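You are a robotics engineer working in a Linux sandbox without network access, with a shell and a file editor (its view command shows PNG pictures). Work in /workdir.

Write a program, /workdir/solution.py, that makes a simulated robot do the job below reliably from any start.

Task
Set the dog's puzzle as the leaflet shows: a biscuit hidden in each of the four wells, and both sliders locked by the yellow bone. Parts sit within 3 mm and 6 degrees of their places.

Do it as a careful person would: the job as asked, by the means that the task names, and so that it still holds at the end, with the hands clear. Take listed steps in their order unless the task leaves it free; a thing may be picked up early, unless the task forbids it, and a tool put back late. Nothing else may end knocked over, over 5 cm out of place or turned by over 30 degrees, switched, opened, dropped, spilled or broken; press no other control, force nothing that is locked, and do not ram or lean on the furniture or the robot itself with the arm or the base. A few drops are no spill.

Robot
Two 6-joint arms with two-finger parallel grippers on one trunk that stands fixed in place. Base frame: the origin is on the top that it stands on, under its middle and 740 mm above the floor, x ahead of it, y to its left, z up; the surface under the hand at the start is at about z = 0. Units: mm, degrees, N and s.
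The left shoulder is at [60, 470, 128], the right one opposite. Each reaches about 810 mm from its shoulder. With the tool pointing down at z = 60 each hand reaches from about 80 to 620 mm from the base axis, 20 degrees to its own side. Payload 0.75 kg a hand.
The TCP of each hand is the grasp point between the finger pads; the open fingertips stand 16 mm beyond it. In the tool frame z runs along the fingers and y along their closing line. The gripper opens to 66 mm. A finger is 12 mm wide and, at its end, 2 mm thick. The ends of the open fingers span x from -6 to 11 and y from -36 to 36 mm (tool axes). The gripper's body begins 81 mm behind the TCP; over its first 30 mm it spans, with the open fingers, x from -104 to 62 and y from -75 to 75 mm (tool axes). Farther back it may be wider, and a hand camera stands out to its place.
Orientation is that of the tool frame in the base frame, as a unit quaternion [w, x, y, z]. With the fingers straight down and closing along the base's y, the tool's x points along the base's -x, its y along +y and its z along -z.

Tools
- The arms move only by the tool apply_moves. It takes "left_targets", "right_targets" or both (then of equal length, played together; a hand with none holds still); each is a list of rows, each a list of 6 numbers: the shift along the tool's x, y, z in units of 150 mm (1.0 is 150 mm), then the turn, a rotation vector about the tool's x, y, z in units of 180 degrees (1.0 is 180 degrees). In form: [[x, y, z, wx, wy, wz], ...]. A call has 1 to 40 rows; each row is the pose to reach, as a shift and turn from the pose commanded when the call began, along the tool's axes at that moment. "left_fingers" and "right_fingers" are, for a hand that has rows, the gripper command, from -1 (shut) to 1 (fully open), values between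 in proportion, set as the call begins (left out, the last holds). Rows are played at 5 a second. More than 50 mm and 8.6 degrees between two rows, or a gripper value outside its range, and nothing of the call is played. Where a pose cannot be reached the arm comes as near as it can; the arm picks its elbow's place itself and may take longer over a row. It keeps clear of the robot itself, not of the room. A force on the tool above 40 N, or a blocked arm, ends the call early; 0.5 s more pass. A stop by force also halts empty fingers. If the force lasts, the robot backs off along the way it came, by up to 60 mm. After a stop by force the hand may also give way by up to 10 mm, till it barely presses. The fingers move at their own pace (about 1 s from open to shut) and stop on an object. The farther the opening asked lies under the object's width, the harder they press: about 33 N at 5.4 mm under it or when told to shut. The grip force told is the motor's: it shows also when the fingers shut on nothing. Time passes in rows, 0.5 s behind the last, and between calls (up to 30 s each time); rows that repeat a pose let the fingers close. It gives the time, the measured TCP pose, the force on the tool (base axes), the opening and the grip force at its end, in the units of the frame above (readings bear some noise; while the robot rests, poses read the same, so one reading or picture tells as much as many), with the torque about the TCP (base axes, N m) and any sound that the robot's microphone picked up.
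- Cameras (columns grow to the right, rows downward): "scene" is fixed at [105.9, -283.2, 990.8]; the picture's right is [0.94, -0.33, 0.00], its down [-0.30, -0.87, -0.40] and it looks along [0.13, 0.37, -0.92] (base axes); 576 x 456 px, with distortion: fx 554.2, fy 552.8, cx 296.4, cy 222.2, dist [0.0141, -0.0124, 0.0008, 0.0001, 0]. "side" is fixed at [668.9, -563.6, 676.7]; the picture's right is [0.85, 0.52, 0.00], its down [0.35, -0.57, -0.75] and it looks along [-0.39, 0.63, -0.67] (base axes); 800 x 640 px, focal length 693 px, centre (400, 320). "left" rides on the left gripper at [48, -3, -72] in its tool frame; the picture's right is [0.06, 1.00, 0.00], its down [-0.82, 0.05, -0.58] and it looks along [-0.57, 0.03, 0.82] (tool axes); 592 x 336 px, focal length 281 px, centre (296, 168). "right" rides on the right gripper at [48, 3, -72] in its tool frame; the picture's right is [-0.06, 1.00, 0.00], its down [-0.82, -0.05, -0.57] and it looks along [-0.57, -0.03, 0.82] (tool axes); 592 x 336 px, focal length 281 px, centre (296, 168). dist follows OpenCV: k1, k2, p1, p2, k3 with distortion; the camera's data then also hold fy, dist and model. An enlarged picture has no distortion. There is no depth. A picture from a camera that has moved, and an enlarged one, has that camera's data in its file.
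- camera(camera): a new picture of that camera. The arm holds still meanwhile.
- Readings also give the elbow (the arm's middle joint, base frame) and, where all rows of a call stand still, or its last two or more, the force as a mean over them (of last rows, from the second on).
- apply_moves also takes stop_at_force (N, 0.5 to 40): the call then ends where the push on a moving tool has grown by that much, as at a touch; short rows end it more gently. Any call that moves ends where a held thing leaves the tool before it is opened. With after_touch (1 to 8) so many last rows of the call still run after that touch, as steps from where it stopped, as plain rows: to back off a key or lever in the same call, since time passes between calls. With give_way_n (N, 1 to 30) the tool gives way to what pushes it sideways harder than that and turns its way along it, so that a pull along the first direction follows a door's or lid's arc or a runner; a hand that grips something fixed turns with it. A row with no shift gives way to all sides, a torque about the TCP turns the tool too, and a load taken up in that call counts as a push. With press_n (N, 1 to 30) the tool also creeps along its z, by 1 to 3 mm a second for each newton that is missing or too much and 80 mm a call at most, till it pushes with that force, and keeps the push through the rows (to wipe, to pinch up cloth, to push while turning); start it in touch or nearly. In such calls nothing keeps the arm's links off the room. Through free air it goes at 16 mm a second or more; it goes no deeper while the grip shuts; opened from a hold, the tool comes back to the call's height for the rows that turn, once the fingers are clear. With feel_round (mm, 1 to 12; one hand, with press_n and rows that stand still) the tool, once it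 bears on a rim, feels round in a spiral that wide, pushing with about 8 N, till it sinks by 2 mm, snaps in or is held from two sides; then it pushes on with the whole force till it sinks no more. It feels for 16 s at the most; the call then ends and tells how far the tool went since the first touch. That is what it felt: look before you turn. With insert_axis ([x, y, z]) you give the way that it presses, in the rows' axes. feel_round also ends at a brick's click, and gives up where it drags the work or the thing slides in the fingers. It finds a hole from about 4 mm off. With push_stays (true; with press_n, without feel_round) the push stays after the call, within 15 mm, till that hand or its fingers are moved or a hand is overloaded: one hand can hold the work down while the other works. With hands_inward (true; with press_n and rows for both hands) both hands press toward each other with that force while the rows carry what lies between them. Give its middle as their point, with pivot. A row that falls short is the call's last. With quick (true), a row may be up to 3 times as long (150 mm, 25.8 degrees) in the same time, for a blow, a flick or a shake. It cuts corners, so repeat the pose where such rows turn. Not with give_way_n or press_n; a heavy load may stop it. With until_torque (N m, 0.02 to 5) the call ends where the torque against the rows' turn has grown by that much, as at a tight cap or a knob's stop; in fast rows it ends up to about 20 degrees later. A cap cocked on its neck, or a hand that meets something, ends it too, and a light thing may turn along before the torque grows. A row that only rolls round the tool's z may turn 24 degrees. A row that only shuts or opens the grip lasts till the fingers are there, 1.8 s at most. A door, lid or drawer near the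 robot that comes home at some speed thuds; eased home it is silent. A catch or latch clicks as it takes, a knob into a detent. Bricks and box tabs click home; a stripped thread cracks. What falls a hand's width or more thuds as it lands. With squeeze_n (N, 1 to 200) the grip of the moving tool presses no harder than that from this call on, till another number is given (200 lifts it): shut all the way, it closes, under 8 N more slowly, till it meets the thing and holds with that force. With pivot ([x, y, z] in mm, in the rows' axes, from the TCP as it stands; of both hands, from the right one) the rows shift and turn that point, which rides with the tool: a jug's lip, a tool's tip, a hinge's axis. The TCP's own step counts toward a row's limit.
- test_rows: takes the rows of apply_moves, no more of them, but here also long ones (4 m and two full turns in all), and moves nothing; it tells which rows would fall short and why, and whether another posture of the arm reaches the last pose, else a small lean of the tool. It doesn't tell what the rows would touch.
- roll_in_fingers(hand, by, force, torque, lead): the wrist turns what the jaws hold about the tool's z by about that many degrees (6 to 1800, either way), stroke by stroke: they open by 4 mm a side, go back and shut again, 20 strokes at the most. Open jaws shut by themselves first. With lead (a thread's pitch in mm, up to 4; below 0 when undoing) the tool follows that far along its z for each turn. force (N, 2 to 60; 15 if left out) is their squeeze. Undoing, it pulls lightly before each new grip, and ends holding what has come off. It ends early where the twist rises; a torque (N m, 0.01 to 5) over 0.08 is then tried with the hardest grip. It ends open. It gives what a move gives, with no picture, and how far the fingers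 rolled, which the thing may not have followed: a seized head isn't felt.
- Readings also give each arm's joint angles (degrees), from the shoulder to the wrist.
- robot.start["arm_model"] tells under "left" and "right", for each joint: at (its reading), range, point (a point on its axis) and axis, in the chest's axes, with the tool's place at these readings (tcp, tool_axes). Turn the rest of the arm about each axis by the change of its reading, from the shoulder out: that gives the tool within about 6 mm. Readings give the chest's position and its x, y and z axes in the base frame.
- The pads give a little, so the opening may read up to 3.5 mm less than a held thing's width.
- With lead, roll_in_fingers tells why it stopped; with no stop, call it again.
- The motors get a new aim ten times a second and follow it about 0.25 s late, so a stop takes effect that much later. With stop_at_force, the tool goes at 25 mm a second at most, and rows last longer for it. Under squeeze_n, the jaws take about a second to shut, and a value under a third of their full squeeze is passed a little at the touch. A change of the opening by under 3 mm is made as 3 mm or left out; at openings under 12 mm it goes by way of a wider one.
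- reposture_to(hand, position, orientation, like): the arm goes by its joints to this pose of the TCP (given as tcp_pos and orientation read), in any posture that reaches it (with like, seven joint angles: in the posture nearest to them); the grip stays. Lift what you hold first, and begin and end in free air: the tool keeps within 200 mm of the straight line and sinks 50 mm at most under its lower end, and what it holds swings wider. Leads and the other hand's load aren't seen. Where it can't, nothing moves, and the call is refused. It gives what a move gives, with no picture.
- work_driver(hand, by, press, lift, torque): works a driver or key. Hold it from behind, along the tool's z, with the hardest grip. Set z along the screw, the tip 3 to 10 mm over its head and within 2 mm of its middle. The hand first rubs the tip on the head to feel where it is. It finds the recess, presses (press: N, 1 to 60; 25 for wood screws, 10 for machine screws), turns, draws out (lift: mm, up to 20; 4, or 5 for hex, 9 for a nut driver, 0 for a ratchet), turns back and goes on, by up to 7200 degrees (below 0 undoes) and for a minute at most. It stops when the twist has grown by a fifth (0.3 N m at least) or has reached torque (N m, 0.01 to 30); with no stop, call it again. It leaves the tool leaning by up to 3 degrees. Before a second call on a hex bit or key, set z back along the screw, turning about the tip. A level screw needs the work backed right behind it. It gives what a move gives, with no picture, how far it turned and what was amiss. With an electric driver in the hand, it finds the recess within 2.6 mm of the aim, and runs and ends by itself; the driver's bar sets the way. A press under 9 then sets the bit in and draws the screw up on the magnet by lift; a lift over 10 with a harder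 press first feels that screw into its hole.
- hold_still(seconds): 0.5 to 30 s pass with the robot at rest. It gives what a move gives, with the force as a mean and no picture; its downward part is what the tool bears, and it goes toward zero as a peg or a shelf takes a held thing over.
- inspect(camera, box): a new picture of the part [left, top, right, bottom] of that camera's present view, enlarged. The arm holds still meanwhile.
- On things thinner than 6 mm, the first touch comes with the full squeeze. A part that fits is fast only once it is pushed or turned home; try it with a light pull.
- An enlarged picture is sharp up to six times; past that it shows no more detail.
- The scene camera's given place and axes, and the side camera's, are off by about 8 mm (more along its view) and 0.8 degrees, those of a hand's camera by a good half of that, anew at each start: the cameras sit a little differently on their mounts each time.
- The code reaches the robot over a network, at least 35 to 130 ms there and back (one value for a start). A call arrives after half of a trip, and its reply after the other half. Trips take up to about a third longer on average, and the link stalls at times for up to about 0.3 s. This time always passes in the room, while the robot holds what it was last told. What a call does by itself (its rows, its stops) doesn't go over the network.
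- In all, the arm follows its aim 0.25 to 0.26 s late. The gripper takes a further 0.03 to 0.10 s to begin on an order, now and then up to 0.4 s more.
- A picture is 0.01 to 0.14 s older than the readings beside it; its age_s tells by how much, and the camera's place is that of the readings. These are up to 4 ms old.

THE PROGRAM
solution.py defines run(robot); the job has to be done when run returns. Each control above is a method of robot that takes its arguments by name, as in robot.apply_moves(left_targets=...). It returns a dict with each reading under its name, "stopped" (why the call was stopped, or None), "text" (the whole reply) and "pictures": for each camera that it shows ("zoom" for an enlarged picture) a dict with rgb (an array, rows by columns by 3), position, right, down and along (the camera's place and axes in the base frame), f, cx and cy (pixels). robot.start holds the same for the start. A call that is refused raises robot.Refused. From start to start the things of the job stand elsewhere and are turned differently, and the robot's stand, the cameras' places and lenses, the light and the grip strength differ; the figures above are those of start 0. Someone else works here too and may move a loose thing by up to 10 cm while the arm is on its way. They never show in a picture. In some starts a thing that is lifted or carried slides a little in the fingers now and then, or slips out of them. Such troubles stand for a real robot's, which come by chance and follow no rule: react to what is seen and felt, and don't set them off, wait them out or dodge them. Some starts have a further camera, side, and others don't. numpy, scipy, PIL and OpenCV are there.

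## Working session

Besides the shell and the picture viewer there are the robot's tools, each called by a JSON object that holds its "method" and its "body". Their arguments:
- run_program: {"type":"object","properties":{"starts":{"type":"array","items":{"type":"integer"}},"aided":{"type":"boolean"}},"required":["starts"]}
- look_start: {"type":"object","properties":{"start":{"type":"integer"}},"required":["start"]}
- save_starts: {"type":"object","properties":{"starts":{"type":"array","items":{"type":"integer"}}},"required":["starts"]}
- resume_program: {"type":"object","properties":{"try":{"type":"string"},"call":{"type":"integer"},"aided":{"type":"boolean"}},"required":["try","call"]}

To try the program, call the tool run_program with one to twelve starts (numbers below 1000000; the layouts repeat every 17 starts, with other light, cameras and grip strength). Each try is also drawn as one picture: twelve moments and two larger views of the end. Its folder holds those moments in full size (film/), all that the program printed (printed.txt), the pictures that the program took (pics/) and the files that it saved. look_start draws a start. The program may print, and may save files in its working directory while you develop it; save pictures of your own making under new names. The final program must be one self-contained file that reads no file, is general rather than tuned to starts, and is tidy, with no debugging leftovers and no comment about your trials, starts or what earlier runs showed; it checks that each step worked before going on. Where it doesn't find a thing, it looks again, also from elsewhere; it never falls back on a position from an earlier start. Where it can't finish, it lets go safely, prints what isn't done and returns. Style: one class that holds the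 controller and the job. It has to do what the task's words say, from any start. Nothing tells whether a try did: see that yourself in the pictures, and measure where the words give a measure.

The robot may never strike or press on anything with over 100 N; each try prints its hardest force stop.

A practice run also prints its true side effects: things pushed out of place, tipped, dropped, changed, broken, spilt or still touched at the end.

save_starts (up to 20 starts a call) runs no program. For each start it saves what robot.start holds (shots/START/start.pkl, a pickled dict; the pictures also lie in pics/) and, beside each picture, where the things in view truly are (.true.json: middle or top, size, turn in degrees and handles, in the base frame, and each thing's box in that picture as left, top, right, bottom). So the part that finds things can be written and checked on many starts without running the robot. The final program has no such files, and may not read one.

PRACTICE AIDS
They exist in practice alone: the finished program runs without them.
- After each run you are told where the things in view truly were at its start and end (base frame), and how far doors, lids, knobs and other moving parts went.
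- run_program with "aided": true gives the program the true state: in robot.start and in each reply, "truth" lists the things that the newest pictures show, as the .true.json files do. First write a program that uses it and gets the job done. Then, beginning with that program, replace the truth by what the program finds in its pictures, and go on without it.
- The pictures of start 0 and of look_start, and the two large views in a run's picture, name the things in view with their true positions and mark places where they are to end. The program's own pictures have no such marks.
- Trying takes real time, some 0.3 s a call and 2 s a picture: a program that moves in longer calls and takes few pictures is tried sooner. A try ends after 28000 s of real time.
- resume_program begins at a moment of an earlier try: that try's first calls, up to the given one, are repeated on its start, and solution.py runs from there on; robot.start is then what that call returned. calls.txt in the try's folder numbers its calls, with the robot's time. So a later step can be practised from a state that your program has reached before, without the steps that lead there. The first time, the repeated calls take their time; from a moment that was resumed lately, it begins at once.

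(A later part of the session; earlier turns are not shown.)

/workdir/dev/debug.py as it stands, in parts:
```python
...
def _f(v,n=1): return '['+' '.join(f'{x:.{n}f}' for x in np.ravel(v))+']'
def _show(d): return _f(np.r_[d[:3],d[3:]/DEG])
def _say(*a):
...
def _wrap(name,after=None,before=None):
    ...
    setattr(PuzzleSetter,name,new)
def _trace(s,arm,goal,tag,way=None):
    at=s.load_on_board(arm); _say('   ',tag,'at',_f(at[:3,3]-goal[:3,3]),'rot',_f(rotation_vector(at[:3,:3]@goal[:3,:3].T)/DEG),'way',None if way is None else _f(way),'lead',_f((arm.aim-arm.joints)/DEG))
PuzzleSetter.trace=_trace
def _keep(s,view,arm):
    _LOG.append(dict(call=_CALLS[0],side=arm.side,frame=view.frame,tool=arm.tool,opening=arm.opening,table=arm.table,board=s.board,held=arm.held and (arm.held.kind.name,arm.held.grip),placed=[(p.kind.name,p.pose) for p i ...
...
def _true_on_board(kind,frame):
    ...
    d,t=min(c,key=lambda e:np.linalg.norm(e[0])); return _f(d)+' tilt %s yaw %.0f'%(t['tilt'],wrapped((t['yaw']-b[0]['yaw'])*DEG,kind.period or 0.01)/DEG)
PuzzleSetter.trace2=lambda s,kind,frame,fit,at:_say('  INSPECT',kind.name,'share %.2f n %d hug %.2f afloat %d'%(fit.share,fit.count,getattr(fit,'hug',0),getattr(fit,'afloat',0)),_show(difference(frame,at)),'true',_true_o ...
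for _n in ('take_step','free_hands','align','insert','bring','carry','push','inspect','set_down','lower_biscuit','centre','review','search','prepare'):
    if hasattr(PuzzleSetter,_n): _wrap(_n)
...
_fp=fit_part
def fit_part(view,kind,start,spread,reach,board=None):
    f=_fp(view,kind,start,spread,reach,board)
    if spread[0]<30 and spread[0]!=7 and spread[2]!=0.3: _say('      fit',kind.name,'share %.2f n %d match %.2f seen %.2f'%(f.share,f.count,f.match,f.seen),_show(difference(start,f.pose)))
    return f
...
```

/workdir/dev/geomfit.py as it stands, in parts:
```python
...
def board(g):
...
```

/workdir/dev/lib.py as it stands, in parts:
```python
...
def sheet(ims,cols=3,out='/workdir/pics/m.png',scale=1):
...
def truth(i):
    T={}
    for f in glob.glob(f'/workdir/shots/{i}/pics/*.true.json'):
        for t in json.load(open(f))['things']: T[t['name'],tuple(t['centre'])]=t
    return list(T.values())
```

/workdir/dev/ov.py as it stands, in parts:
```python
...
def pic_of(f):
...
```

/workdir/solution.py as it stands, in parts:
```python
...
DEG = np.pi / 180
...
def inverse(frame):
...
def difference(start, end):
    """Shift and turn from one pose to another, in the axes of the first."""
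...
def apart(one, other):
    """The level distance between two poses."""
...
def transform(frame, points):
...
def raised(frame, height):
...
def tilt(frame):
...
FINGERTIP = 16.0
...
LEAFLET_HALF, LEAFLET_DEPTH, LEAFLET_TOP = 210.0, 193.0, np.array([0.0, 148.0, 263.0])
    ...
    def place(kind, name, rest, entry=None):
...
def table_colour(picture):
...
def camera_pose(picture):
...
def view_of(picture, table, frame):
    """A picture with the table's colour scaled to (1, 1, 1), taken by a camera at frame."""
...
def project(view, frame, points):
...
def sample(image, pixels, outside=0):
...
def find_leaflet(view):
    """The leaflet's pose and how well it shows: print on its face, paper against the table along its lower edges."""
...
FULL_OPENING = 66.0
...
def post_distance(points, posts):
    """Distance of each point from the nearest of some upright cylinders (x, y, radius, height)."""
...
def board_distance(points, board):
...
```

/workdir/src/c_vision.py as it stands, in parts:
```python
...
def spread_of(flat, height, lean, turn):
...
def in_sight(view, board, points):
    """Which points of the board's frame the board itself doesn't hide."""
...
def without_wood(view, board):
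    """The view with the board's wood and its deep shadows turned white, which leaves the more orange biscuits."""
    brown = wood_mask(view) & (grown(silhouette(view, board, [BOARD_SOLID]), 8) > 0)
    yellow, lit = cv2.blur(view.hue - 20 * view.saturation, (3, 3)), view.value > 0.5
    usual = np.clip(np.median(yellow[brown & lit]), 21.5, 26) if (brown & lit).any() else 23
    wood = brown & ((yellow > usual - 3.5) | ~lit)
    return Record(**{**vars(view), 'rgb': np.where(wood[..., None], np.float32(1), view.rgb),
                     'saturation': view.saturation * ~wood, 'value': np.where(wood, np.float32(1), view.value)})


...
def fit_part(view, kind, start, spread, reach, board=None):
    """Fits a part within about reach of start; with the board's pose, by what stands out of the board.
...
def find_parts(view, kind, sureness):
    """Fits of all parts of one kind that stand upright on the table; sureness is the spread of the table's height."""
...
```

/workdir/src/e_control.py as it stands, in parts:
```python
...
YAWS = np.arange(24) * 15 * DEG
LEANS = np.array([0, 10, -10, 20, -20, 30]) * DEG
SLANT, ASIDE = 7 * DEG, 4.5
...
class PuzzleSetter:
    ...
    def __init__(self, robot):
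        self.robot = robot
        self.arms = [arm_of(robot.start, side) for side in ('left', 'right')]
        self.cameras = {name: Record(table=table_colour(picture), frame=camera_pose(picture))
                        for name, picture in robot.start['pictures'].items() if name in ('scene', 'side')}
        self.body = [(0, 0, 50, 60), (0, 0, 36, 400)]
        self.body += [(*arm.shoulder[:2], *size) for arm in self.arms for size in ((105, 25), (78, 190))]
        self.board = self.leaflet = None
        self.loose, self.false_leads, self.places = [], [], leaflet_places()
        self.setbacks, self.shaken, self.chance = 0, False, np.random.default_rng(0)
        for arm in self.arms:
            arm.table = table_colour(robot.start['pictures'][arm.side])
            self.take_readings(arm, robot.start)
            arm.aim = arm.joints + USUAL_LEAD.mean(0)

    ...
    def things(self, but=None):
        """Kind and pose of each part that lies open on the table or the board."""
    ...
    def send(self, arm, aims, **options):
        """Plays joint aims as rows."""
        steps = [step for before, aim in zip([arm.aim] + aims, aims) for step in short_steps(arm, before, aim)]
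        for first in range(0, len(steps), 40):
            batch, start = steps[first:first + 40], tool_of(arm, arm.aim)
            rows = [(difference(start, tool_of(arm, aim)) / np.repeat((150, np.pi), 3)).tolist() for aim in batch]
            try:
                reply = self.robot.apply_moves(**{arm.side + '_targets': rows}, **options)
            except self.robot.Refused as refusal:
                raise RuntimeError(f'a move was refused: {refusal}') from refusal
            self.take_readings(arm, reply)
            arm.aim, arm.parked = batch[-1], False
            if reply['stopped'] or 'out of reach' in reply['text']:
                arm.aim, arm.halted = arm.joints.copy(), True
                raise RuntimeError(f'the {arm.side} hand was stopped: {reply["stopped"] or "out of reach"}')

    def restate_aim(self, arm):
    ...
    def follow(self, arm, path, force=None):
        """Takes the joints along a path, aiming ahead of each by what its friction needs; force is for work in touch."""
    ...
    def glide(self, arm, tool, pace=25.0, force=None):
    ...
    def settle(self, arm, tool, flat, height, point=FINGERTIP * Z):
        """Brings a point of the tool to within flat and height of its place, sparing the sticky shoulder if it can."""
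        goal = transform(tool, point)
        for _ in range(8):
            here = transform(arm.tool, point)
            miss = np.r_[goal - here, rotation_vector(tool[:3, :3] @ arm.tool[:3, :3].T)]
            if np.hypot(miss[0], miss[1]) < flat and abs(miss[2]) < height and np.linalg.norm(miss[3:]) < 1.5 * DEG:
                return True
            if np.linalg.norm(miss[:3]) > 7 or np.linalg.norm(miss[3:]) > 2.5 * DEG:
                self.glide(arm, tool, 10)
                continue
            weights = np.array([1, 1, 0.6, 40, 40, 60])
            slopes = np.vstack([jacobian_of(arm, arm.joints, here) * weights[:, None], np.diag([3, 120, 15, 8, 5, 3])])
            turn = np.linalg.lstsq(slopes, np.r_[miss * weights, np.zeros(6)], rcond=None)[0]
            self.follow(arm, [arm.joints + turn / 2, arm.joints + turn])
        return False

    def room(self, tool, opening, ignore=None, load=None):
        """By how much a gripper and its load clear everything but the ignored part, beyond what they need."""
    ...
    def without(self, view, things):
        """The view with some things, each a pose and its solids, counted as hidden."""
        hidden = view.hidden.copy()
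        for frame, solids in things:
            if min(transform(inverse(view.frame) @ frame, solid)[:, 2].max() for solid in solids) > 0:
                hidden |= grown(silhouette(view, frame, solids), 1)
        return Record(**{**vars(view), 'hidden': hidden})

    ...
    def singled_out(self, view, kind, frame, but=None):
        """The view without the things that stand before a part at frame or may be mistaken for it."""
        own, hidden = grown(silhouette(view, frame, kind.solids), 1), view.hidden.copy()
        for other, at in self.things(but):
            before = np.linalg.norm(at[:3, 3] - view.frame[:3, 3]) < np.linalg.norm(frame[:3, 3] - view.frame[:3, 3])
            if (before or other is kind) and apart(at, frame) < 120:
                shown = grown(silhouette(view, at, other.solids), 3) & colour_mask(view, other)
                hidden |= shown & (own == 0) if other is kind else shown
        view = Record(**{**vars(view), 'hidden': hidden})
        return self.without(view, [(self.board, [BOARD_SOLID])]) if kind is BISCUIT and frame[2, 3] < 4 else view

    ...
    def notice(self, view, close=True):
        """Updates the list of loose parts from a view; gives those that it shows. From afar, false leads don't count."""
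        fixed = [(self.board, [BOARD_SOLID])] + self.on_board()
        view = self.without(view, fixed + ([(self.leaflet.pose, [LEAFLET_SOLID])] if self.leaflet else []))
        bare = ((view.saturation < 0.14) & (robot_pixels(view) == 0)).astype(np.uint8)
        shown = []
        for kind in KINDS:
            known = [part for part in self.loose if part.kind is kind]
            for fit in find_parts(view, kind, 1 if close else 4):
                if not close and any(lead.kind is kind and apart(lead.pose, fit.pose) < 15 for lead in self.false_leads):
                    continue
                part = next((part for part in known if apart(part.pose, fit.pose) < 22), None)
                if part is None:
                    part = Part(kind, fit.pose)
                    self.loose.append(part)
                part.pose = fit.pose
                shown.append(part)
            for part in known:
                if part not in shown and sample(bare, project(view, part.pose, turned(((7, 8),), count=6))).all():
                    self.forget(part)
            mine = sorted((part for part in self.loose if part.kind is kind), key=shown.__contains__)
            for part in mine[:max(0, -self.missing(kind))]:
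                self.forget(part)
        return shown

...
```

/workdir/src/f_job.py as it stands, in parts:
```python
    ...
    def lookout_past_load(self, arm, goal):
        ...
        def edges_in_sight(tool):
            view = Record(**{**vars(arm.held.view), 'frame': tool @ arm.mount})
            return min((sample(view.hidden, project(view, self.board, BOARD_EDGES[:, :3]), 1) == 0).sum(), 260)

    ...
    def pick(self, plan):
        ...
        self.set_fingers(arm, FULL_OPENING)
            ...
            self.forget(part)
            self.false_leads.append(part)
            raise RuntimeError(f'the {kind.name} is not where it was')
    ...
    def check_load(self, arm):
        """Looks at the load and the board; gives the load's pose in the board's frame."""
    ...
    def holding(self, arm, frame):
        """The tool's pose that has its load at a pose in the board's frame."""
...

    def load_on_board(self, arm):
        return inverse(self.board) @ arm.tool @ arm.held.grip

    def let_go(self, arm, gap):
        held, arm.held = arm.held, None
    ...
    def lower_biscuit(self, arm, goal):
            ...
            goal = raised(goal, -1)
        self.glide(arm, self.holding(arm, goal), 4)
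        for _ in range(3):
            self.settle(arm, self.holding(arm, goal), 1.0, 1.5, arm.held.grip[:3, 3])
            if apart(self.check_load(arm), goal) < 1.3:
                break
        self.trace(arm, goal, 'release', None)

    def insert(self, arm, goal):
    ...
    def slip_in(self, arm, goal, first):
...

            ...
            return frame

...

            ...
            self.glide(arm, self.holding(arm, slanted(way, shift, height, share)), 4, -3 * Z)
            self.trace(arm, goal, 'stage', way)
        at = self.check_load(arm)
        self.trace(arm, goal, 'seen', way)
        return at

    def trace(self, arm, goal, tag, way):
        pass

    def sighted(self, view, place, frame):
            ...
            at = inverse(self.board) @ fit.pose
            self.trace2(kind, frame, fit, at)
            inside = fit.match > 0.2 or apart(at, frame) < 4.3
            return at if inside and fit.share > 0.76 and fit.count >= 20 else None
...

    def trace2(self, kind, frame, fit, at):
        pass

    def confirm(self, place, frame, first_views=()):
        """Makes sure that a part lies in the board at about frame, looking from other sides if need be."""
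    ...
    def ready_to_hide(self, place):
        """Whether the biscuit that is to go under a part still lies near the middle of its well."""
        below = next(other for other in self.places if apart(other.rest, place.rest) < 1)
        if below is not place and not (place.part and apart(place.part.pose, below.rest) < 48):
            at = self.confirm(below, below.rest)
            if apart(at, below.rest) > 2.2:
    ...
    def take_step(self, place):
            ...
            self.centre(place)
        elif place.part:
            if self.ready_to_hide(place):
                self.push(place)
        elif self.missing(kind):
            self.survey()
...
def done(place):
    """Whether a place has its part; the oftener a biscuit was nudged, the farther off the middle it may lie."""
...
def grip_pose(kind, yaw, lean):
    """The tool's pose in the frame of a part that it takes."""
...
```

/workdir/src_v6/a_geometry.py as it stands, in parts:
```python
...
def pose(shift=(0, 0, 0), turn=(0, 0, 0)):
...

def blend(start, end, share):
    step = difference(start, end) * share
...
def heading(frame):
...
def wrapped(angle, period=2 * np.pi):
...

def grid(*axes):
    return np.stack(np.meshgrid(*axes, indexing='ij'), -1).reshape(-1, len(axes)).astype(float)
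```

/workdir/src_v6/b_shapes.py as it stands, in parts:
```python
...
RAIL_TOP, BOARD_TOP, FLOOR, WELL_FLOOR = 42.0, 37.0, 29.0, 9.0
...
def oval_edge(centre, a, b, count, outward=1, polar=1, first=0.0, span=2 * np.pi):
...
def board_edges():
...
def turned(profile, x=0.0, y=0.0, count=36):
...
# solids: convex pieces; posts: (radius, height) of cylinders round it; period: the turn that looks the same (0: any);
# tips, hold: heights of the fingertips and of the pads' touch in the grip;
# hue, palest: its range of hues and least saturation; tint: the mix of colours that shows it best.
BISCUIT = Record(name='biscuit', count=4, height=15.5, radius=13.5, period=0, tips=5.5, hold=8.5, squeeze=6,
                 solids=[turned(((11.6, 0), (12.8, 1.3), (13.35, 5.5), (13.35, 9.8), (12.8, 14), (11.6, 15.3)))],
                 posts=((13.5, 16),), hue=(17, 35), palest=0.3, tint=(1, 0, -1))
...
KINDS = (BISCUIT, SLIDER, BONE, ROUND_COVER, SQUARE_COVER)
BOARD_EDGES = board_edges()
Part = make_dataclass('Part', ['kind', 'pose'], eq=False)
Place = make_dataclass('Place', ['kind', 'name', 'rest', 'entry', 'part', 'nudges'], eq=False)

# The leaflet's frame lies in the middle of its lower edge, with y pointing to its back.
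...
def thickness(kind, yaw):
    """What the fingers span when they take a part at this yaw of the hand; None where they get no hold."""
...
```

```bash
cd /workdir && cp -r src src_v7 && python3 - <<'E'
def sub(f,a,b):
    s=open(f).read(); assert s.count(a)==1,(f,a,s.count(a)); open(f,'w').write(s.replace(a,b))
sub('src/e_control.py',"""            if reply['stopped'] or 'out of reach' in reply['text']:
                arm.aim, arm.halted = arm.joints.copy(), True
""","""            if reply['stopped'] or 'out of reach' in reply['text']:
                last_played = min(batch, key=lambda aim: abs(aim - arm.joints).sum())
                arm.aim, arm.halted = arm.joints.copy() if reply['stopped'] else last_played, True
""")
sub('src/f_job.py',"""        self.glide(arm, self.holding(arm, goal), 4)
        for _ in range(3):
            self.settle(arm, self.holding(arm, goal), 1.0, 1.5, arm.held.grip[:3, 3])
            if apart(self.check_load(arm), goal) < 1.3:
                break
        self.trace(arm, goal, 'release', None)
""","""        deepest = self.holding(arm, goal)
        self.glide(arm, deepest, 4)
        for _ in range(3):
            tool = self.holding(arm, goal)
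            self.settle(arm, raised(tool, deepest[2, 3] - tool[2, 3]), 1.0, 1.5, arm.held.grip[:3, 3])
            if apart(self.check_load(arm), goal) < 1.3:
                break
""")
sub('src/f_job.py',"""            self.trace(arm, goal, 'stage', way)
        at = self.check_load(arm)
        self.trace(arm, goal, 'seen', way)
        return at

    def trace(self, arm, goal, tag, way):
        pass
""","""        return self.check_load(arm)
""")
sub('src/f_job.py',"            self.trace2(kind, frame, fit, at)\n            inside","            inside")
sub('src/f_job.py',"        self.trace2(kind, frame, fit, at)\n","")
sub('src/f_job.py',"""    def trace2(self, kind, frame, fit, at):
        pass

""","")
sub('src/f_job.py',"""    def load_on_board(self, arm):
        return inverse(self.board) @ arm.tool @ arm.held.grip

""","")
s=open('dev/debug.py').read()
a=s.index("def _trace(s,arm"); b=s.index("def _keep(")
s=s[:a]+"""_wrap('check_load',lambda s,at,arm:_say('    load at',_f(at[:3,3]),'tilt %.1f'%(tilt(at)/DEG),'lead',_f((arm.aim-arm.joints)/DEG)))
_wrap('glide',lambda s,r,arm,tool,pace=25,force=None:force is not None and arm.held and _say('    stage miss',_f(transform(arm.tool,FINGERTIP*Z)-transform(tool,FINGERTIP*Z))))
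"""+s[b:]
a=s.index("PuzzleSetter.trace2="); b=s.index("for _n in (")
s=s[:a]+"""_FITS=[]
def _sighted(s,at,view,place,frame):
    kind=place.kind; fit=max(_FITS,key=lambda f:(getattr(f,'hug',0)+f.share)*min(f.count,30))
    _say('  INSPECT',kind.name,at is not None,'share %.2f n %d hug %.2f afloat %d'%(fit.share,fit.count,getattr(fit,'hug',0),getattr(fit,'afloat',0)),_show(difference(s.board@frame,fit.pose)),'true',_true_on_board(kind,frame))
_wrap('sighted',_sighted,lambda *a:_FITS.clear())
_fw=fit_biscuit_in_well
def fit_biscuit_in_well(*a):
    _FITS.append(_fw(*a)); return _FITS[-1]
"""+s[b:]
s=s.replace("    f=_fp(view,kind,start,spread,reach,board)\n","    f=_fp(view,kind,start,spread,reach,board); _FITS.append(f)\n")
open('dev/debug.py','w').write(s)
E
python3 build.py dev/debug.py; python3 build.py; awk 'length>120{print FILENAME": "FNR": "length}' src/*.py; python3 -m pyflakes solution.py 2>&1 | head
cd dev; python3 - <<'E'
from lib import *
from ov import pic_of
ims=[]
for i in range(17):
    T=[t for t in truth(i) if t['name']=='leaflet']
    if not T: continue
    j=pic_of(f'/workdir/shots/{i}/pics/'+sorted(f for f in __import__('os').listdir(f'/workdir/shots/{i}/pics') if f.endswith('scene.png'))[0])
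    v=view_of(j,table_colour(j),camera_pose(j)); L=find_leaflet(v).pose
    u,w=np.meshgrid(np.linspace(-210,210,380),np.linspace(1,0,270))
    P=u[...,None]*X+w[...,None]*LEAFLET_TOP
    im=sample(j['rgb'],project(v,L,P.reshape(-1,3)).reshape(270,380,2)); cv2.putText(im,str(i),(3,15),0,.5,(255,0,0),1); ims.append(im)
sheet(ims,4); print(len(ims))
E
```

```text
1876 lines
1764 lines
src/b_shapes.py: 55: 122
src/b_shapes.py: 119: 124
src/b_shapes.py: 131: 122
src/c_vision.py: 305: 127
src/c_vision.py: 313: 121
src/c_vision.py: 353: 125
src/c_vision.py: 373: 121
src/c_vision.py: 398: 121
src/e_control.py: 38: 121
src/e_control.py: 97: 121
src/e_control.py: 145: 126
src/e_control.py: 266: 121
src/e_control.py: 274: 121
src/e_control.py: 298: 122
src/e_control.py: 334: 124
src/f_job.py: 22: 124
src/f_job.py: 62: 125
src/f_job.py: 144: 122
src/f_job.py: 219: 126
src/f_job.py: 270: 130
python3.13: No module named pyflakes
12
```

View /workdir/pics/m.png

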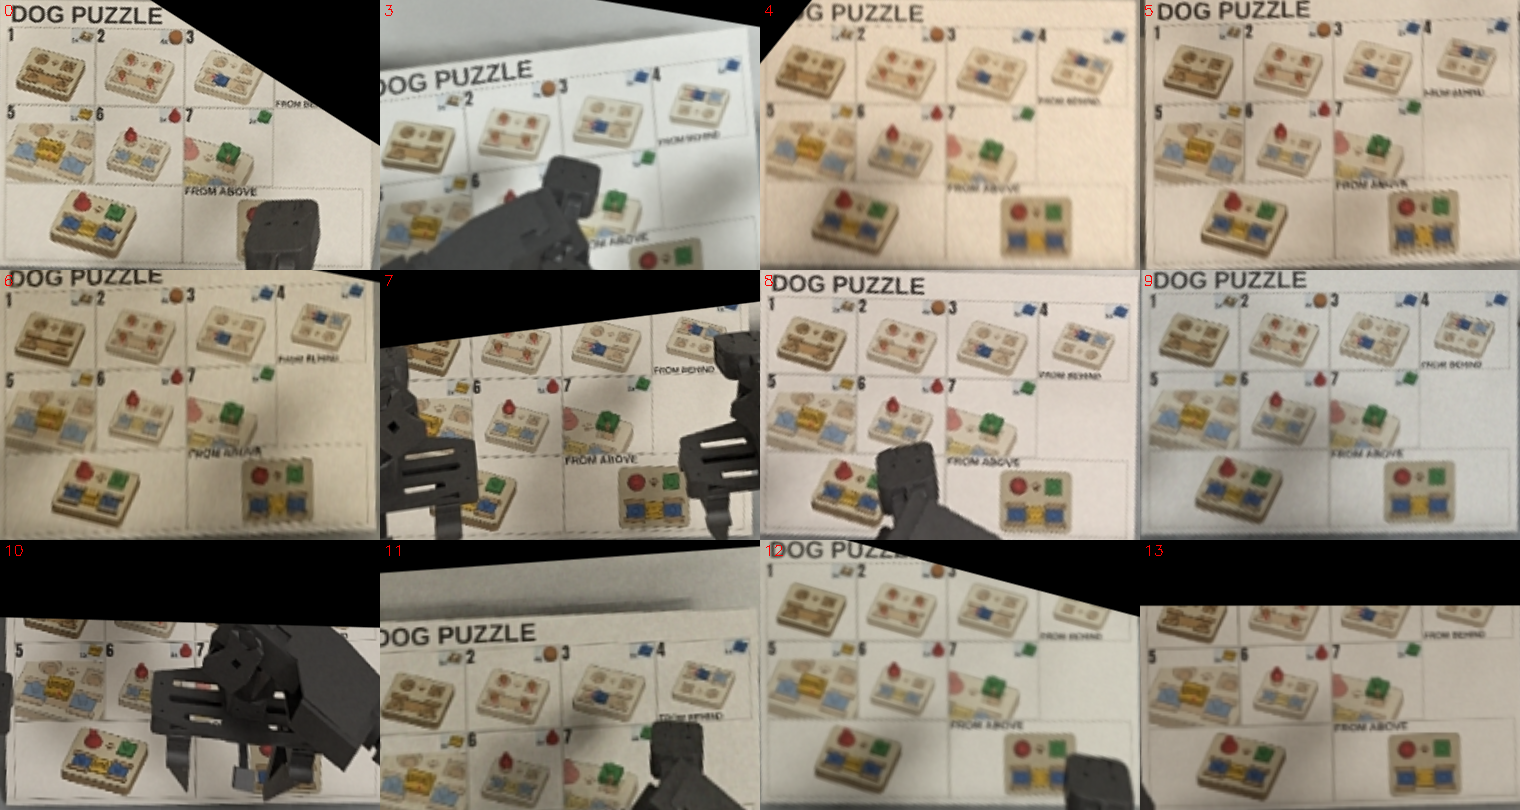

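```bash
cd /workdir && awk 'length>120{print FILENAME":"FNR":"$0}' src/*.py
```

```text
src/b_shapes.py:55:            edges += [oval_edge((88.5 * s, 75.5 * t, top), 16.5, 16.5, 5, -1, 1, np.arctan2(t, s) - np.pi / 4, np.pi / 2),
src/b_shapes.py:119:SQUARE_COVER = Record(name='square cover', count=1, height=40, radius=32.5, period=np.pi / 2, tips=25, hold=35, squeeze=200,
src/b_shapes.py:131:BOARD_SOLID = np.vstack([turned(((16.5, 0), (16.5, BOARD_TOP)), x, y, 16) for x, y in grid((88.5, -88.5), (75.5, -75.5))])
src/c_vision.py:305:            fit.afloat = (brink & free & ~in_sight(view, board, transform(raised(inverse(board) @ fit.pose, 3), points))).sum()
src/c_vision.py:313:        shapes.append(Record(**{**vars(kind), 'solids': [np.maximum(solid, (-99, -99, 16.5)) for solid in kind.solids]}))
src/c_vision.py:353:    count, labels, stats, centres = cv2.connectedComponentsWithStats(cv2.morphologyEx(mask, cv2.MORPH_OPEN, np.ones((3, 3))))
src/c_vision.py:373:        other = next((frame for frame in starts if abs(wrapped(heading(frame) - heading(starts[0]), np.pi)) > 0.6), None)
src/c_vision.py:398:    spins = [pose(turn=Z * spin) @ pose(-0.35 * kind.height * Z) for spin in np.arange(0, kind.period or 0.1, np.pi / 2)]
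src/e_control.py:38:            [(part.kind, self.board @ part.pose) for part in self.placed if part is not but and part.kind is not BISCUIT]
src/e_control.py:97:        """Takes the joints along a path, aiming ahead of each by what its friction needs; force is for work in touch."""
src/e_control.py:145:        posts = [(*at[:2, 3], radius, at[2, 3] + height) for kind, at in self.things(ignore) for radius, height in kind.posts]
src/e_control.py:266:        """Updates the list of loose parts from a view; gives those that it shows. From afar, false leads don't count."""
src/e_control.py:274:                if not close and any(lead.kind is kind and apart(lead.pose, fit.pose) < 15 for lead in self.false_leads):
src/e_control.py:298:        """Looks over the table with the arms parked; register sets the fixed cameras by the board as the hands saw it."""
src/e_control.py:334:                arm, tool = min(tools, key=lambda entry: np.linalg.norm(entry[1][:2, 3] - point[:2]) + 40 * entry[0].parked)
src/f_job.py:22:                opening, grip = np.clip(thickness(kind, YAWS[i]) + gap, 0, FULL_OPENING), grip_pose(kind, YAWS[i], LEANS[j])
src/f_job.py:62:        posts = [(0, 0, 90, 100)] + [(*part.pose[:2, 3], part.kind.radius, 100) for part in self.loose if part is not ignore]
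src/f_job.py:144:        arm.held = Record(kind=kind, grip=inverse(arm.tool) @ part.pose, meant=inverse(grip), span=arm.opening, view=view)
src/f_job.py:219:            if np.hypot(miss[0], miss[1]) < 1.3 * flat and abs(miss[2]) < 1.3 * height and np.linalg.norm(miss[3:]) < 2 * DEG:
src/f_job.py:270:            stages = [(-ASIDE, 11.5, 1), (np.array([2.5, -ASIDE, 0]), 10.5, 1), (np.array([1.5, -ASIDE, 0]), 6.5, 1)] + stages[1:]
```

```bash
cd /workdir && python3 - <<'E'
def sub(f,a,b):
    f='src/'+f; s=open(f).read(); assert s.count(a)==1,(f,a,s.count(a)); open(f,'w').write(s.replace(a,b))
sub('a_geometry.py',"""def grid(*axes):
    return np.stack(np.meshgrid(*axes, indexing='ij'), -1).reshape(-1, len(axes)).astype(float)
""","""def grid(*axes):
    return np.stack(np.meshgrid(*axes, indexing='ij'), -1).reshape(-1, len(axes)).astype(float)


def altered(record, **changes):
    return Record(**{**vars(record), **changes})
""")
sub('b_shapes.py',"""            edges += [oval_edge((88.5 * s, 75.5 * t, top), 16.5, 16.5, 5, -1, 1, np.arctan2(t, s) - np.pi / 4, np.pi / 2),
""","""            corner, first = (88.5 * s, 75.5 * t, top), np.arctan2(t, s) - np.pi / 4
            edges += [oval_edge(corner, 16.5, 16.5, 5, -1, 1, first, np.pi / 2),
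""")
sub('b_shapes.py',"""period=np.pi / 2, tips=25, hold=35, squeeze=200,
                      solids=[block""","""period=np.pi / 2, tips=25, hold=35,
                      squeeze=200, solids=[block""")
sub('b_shapes.py',"""BOARD_SOLID = np.vstack([turned(((16.5, 0), (16.5, BOARD_TOP)), x, y, 16) for x, y in grid((88.5, -88.5), (75.5, -75.5))])
""","")
sub('b_shapes.py',"""BOARD_EDGES = board_edges()
""","""BOARD_EDGES = board_edges()
BOARD_SOLID = np.vstack([turned(((16.5, 0), (16.5, BOARD_TOP)), x, y, 16)
                         for x, y in grid((88.5, -88.5), (75.5, -75.5))])
""")
sub('b_shapes.py',"""# tips, hold: heights of the fingertips and of the pads' touch in the grip;
""","""# tips, hold: heights of the fingertips and of the pads' touch in the grip; squeeze: the grip's force in N;
""")
sub('c_vision.py',"""            fit.afloat = (brink & free & ~in_sight(view, board, transform(raised(inverse(board) @ fit.pose, 3), points))).sum()
""","""            sunken = ~in_sight(view, board, transform(raised(inverse(board) @ fit.pose, 3), points))
            fit.afloat = (brink & free & sunken).sum()
""")
sub('c_vision.py',"""Record(**{**vars(kind), 'solids': [np.maximum(solid, (-99, -99, 16.5)) for solid in kind.solids]})""","""altered(kind, solids=[np.maximum(solid, (-np.inf, -np.inf, 16.5)) for solid in kind.solids])""")
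sub('c_vision.py',"""    return Record(**{**vars(view), 'rgb': np.where(wood[..., None], np.float32(1), view.rgb),
                     'saturation': view.saturation * ~wood, 'value': np.where(wood, np.float32(1), view.value)})""","""    return altered(view, rgb=np.where(wood[..., None], np.float32(1), view.rgb), saturation=view.saturation * ~wood,
                   value=np.where(wood, np.float32(1), view.value))""")
sub('c_vision.py',"""    count, labels, stats, centres = cv2.connectedComponentsWithStats(cv2.morphologyEx(mask, cv2.MORPH_OPEN, np.ones((3, 3))))
""","""    mask = cv2.morphologyEx(mask, cv2.MORPH_OPEN, np.ones((3, 3)))
    count, labels, stats, centres = cv2.connectedComponentsWithStats(mask)
""")
sub('c_vision.py',"""        other = next((frame for frame in starts if abs(wrapped(heading(frame) - heading(starts[0]), np.pi)) > 0.6), None)
        spread = spread_of(30, sureness, 0.3, 30 if kind.period else 0.1)
        fit = max((fit_part(view, kind, frame, spread, 6) for frame in (starts[0], other) if frame is not None),
""","""        askew = [frame for frame in starts if abs(wrapped(heading(frame) - heading(starts[0]), np.pi)) > 0.6]
        spread = spread_of(30, sureness, 0.3, 30 if kind.period else 0.1)
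        fit = max((fit_part(view, kind, frame, spread, 6) for frame in starts[:1] + askew[:1]),
""")
sub('c_vision.py',"""    spins = [pose(turn=Z * spin) @ pose(-0.35 * kind.height * Z) for spin in np.arange(0, kind.period or 0.1, np.pi / 2)]""","""    spins = [pose(-0.35 * kind.height * Z, Z * spin) for spin in np.arange(0, kind.period or 0.1, np.pi / 2)]""")
sub('e_control.py',"""        return [(part.kind, part.pose) for part in self.loose if part is not but] + \\
            [(part.kind, self.board @ part.pose) for part in self.placed if part is not but and part.kind is not BISCUIT]
""","""        on_top = [part for part in self.placed if part.kind is not BISCUIT]
        return [(part.kind, part.pose) for part in self.loose if part is not but] + \\
            [(part.kind, self.board @ part.pose) for part in on_top if part is not but]
""")
sub('e_control.py','''"""Takes the joints along a path, aiming ahead of each by what its friction needs; force is for work in touch."""''','''"""Takes the joints along a path, aiming ahead by what their friction needs; force is for work in touch."""''')
sub('e_control.py',"""        posts = [(*at[:2, 3], radius, at[2, 3] + height) for kind, at in self.things(ignore) for radius, height in kind.posts]
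""","""        posts = [(*at[:2, 3], radius, at[2, 3] + height)
                 for kind, at in self.things(ignore) for radius, height in kind.posts]
""")
sub('e_control.py','''"""Updates the list of loose parts from a view; gives those that it shows. From afar, false leads don't count."""''','''"""Updates the list of loose parts from a view, and gives those that it shows."""''')
sub('e_control.py',"""            known = [part for part in self.loose if part.kind is kind]
            for fit in find_parts(view, kind, 1 if close else 4):
                if not close and any(lead.kind is kind and apart(lead.pose, fit.pose) < 15 for lead in self.false_leads):
""","""            known = [part for part in self.loose if part.kind is kind]
            disproved = [part for part in self.disproved if part.kind is kind and not close]
            for fit in find_parts(view, kind, 1 if close else 4):
                if any(apart(part.pose, fit.pose) < 15 for part in disproved):
""")
sub('e_control.py',"self.loose, self.false_leads, self.places","self.loose, self.disproved, self.places")
sub('f_job.py',"self.false_leads.append","self.disproved.append")
sub('e_control.py','''"""Looks over the table with the arms parked; register sets the fixed cameras by the board as the hands saw it."""''','''"""Looks over the table with the arms parked; register sets the fixed cameras by the board's known pose."""''')
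sub('e_control.py',"""                arm, tool = min(tools, key=lambda entry: np.linalg.norm(entry[1][:2, 3] - point[:2]) + 40 * entry[0].parked)
""","""                arm, tool = min(tools, key=lambda entry: apart(entry[1], pose(point)) + 40 * entry[0].parked)
""")
sub('e_control.py',"return Record(**{**vars(view), 'hidden': hidden})","return altered(view, hidden=hidden)")
sub('e_control.py',"view = Record(**{**vars(view), 'hidden': hidden})","view = altered(view, hidden=hidden)")
sub('f_job.py',"view = Record(**{**vars(arm.held.view), 'frame': tool @ arm.mount})","view = altered(arm.held.view, frame=tool @ arm.mount)")
sub('f_job.py',"""                opening, grip = np.clip(thickness(kind, YAWS[i]) + gap, 0, FULL_OPENING), grip_pose(kind, YAWS[i], LEANS[j])
""","""                opening = np.clip(thickness(kind, YAWS[i]) + gap, 0, FULL_OPENING)
                grip = grip_pose(kind, YAWS[i], LEANS[j])
""")
sub('f_job.py',"""        posts = [(0, 0, 90, 100)] + [(*part.pose[:2, 3], part.kind.radius, 100) for part in self.loose if part is not ignore]
        room = np.minimum(post_distance(points, posts), board_distance(points, self.board))
""","""        posts = [(*part.pose[:2, 3], part.kind.radius, 100) for part in self.loose if part is not ignore]
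        room = np.minimum(post_distance(points, posts + [(0, 0, 90, 100)]), board_distance(points, self.board))
""")
sub('f_job.py',"""meant=inverse(grip), span=arm.opening, view=view)""","""meant=inverse(grip), span=arm.opening,
                          view=view)""")
sub('f_job.py',"""            if np.hypot(miss[0], miss[1]) < 1.3 * flat and abs(miss[2]) < 1.3 * height and np.linalg.norm(miss[3:]) < 2 * DEG:
""","""            if near_enough(miss / 1.3, flat, height):
""")
sub('e_control.py',"""            if np.hypot(miss[0], miss[1]) < flat and abs(miss[2]) < height and np.linalg.norm(miss[3:]) < 1.5 * DEG:
""","""            if near_enough(miss, flat, height):
""")
sub('a_geometry.py',"""def blend(start""","""def near_enough(miss, flat, height):
    return np.hypot(miss[0], miss[1]) < flat and abs(miss[2]) < height and np.linalg.norm(miss[3:]) < 1.5 * DEG


def blend(start""")
sub('f_job.py',"""            stages = [(-ASIDE, 11.5, 1), (np.array([2.5, -ASIDE, 0]), 10.5, 1), (np.array([1.5, -ASIDE, 0]), 6.5, 1)] + stages[1:]
""","""            stages[:1] = [(-ASIDE, 11.5, 1), (2.5 * X - ASIDE * Y, 10.5, 1), (1.5 * X - ASIDE * Y, 6.5, 1)]
""")
E
awk 'length>120{print FILENAME":"FNR":"$0}' src/*.py; python3 build.py; python3 - <<'E'
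import ast,re
src=open('/workdir/solution.py').read(); t=ast.parse(src)
names=[n.name for n in ast.walk(t) if isinstance(n,ast.FunctionDef)]+[x.id for n in t.body if isinstance(n,ast.Assign) for tg in n.targets for x in ast.walk(tg) if isinstance(x,ast.Name)]
for n in names:
    if len(re.findall(r'\b'+n+r'\b',src))<2: print('unused',n)
for f in ast.walk(t):
    if isinstance(f,ast.FunctionDef):
        st={x.id for x in ast.walk(f) if isinstance(x,ast.Name) and isinstance(x.ctx,ast.Store)}|{a.arg for a in f.args.args}
        ld={x.id for x in ast.walk(f) if isinstance(x,ast.Name) and isinstance(x.ctx,ast.Load)}
        u=st-ld-{'_'}
        if u: print(f.name,u)
E
grep -n "settle(" solution.py | grep -v "^.*    self.settle\|def settle"
```

```text
1781 lines
unused __init__
locate {'self'}
lowest {'self'}
without {'self'}
```

```bash
cd /workdir && python3 - <<'E'
import glob,re,numpy as np
R=[];n=0
for d in sorted(glob.glob('runs/02[0356]_start*')):
    for l in open(d+'/trace.txt'):
        if 'settle ' in l and 'calls miss' in l:
            n+=1
            if 'False' in l:
                v=[np.array(x.split(),float) for x in re.findall(r'\[(.*?)\]',l)]
                R.append((round(np.linalg.norm(v[0]),1),round(np.linalg.norm(v[1]),1),d[5:],l.split()[0]))
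print(n,len(R),sorted(R)[-10:])
E
```

```text
2549 47 [(np.float64(2.4), np.float64(1.1), '026_start81', '69'), (np.float64(2.9), np.float64(1.9), '020_start39', '351'), (np.float64(3.6), np.float64(0.4), '025_start69', '143'), (np.float64(3.7), np.float64(1.1), '025_start61', '144'), (np.float64(3.8), np.float64(2.1), '020_start39', '268'), (np.float64(4.4), np.float64(2.0), '023_start45', '268'), (np.float64(4.5), np.float64(1.6), '025_start69', '273'), (np.float64(6.3), np.float64(1.0), '020_start45', '152'), (np.float64(96.0), np.float64(18.5), '020_start45', '162'), (np.float64(98.7), np.float64(22.7), '020_start45', '178')]
```

```bash
cd /workdir && python3 - <<'E'
def sub(f,a,b):
    f='src/'+f; s=open(f).read(); assert s.count(a)==1,(f,a,s.count(a)); open(f,'w').write(s.replace(a,b))
sub('e_control.py',"""            if near_enough(miss, flat, height):
                return True
""","""            if near_enough(miss, flat, height):
                return
""")
sub('e_control.py',"""            self.follow(arm, [arm.joints + turn / 2, arm.joints + turn])
        return False
""","""            self.follow(arm, [arm.joints + turn / 2, arm.joints + turn])
        if np.linalg.norm(goal - transform(arm.tool, point)) > 8:
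            raise RuntimeError(f'the {arm.side} hand does not get to its place')
""")
sub('f_job.py',"""        if below is not place and not (place.part and apart(place.part.pose, below.rest) < 48):
""","""        if below is not place and all(apart(at, self.board @ below.rest) > 48 for _, at in self.things()):
""")
sub('f_job.py',"""        elif place.part:
            if self.ready_to_hide(place):
""","""        elif place.part:
            place.part.pose = self.confirm(place, place.rest)
            if not done(place) and self.ready_to_hide(place):
""")
E
python3 build.py dev/debug.py; grep -n "def sighted" -A 22 src/f_job.py
```

```text
1895 lines
277:    def sighted(self, view, place, frame):
278-        """The pose, in the board's frame, of a part that lies flat at about frame; None if the view shows none."""
279-        kind = place.kind
280-        view = self.singled_out(view, kind, self.board @ frame, place.part)
281-        if kind is BISCUIT:
282-            fit = fit_biscuit_in_well(view, self.board, frame)
283-            at = inverse(self.board) @ fit.pose
284-            inside = fit.match > 0.2 or apart(at, frame) < 4.3
285-            return at if inside and fit.share > 0.76 and fit.count >= 20 else None
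286-        spread, starts = spread_of(0.7, 0.3, 0.3, 1 if kind.period else 0.1), [frame]
287-        if kind is SLIDER:
288-            spread[0], starts = 3.7, [blend(place.entry, place.rest, step / 11) for step in range(-1, 12)]
289-        fit = max((fit_part(view, kind, self.board @ start, spread, 2.5, self.board) for start in starts),
290-                  key=lambda fit: (fit.hug + fit.share) * min(fit.count, 30))
291-        at, miss = inverse(self.board) @ fit.pose, difference(self.board @ frame, fit.pose)
292-        sunk = fit.afloat < 12 or kind is SLIDER and abs(at[0, 3]) > 5
293-        shown = max(fit.hug, fit.share) > 0.65 and fit.count >= 20
294-        return at if shown and sunk and abs(miss[1]) < 2.2 and abs(miss[2]) < 1.5 else None
295-
296-    def confirm(self, place, frame, first_views=()):
297-        """Makes sure that a part lies in the board at about frame, looking from other sides if need be."""
298-        for arm, view in chain(first_views, self.views_of(transform(self.board, frame[:3, 3]), (0, 60, -60))):
299-            at = self.sighted(view, place, frame) if self.track_board(arm, view) else None
```

```bash
cd /workdir && sed -i 's/place.part.pose = self.confirm(place, place.rest)/place.part.pose = self.confirm(place, place.part.pose)/' src/f_job.py && sed -i "s/^DROP=.*/DROP=(['biscuit','biscuit','biscuit','slider','bone','round cover','square cover'][_rng.integers(7)],)/" dev/exp_drop.py && python3 build.py dev/debug.py dev/exp_drop.py
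```

```text
1913 lines
```

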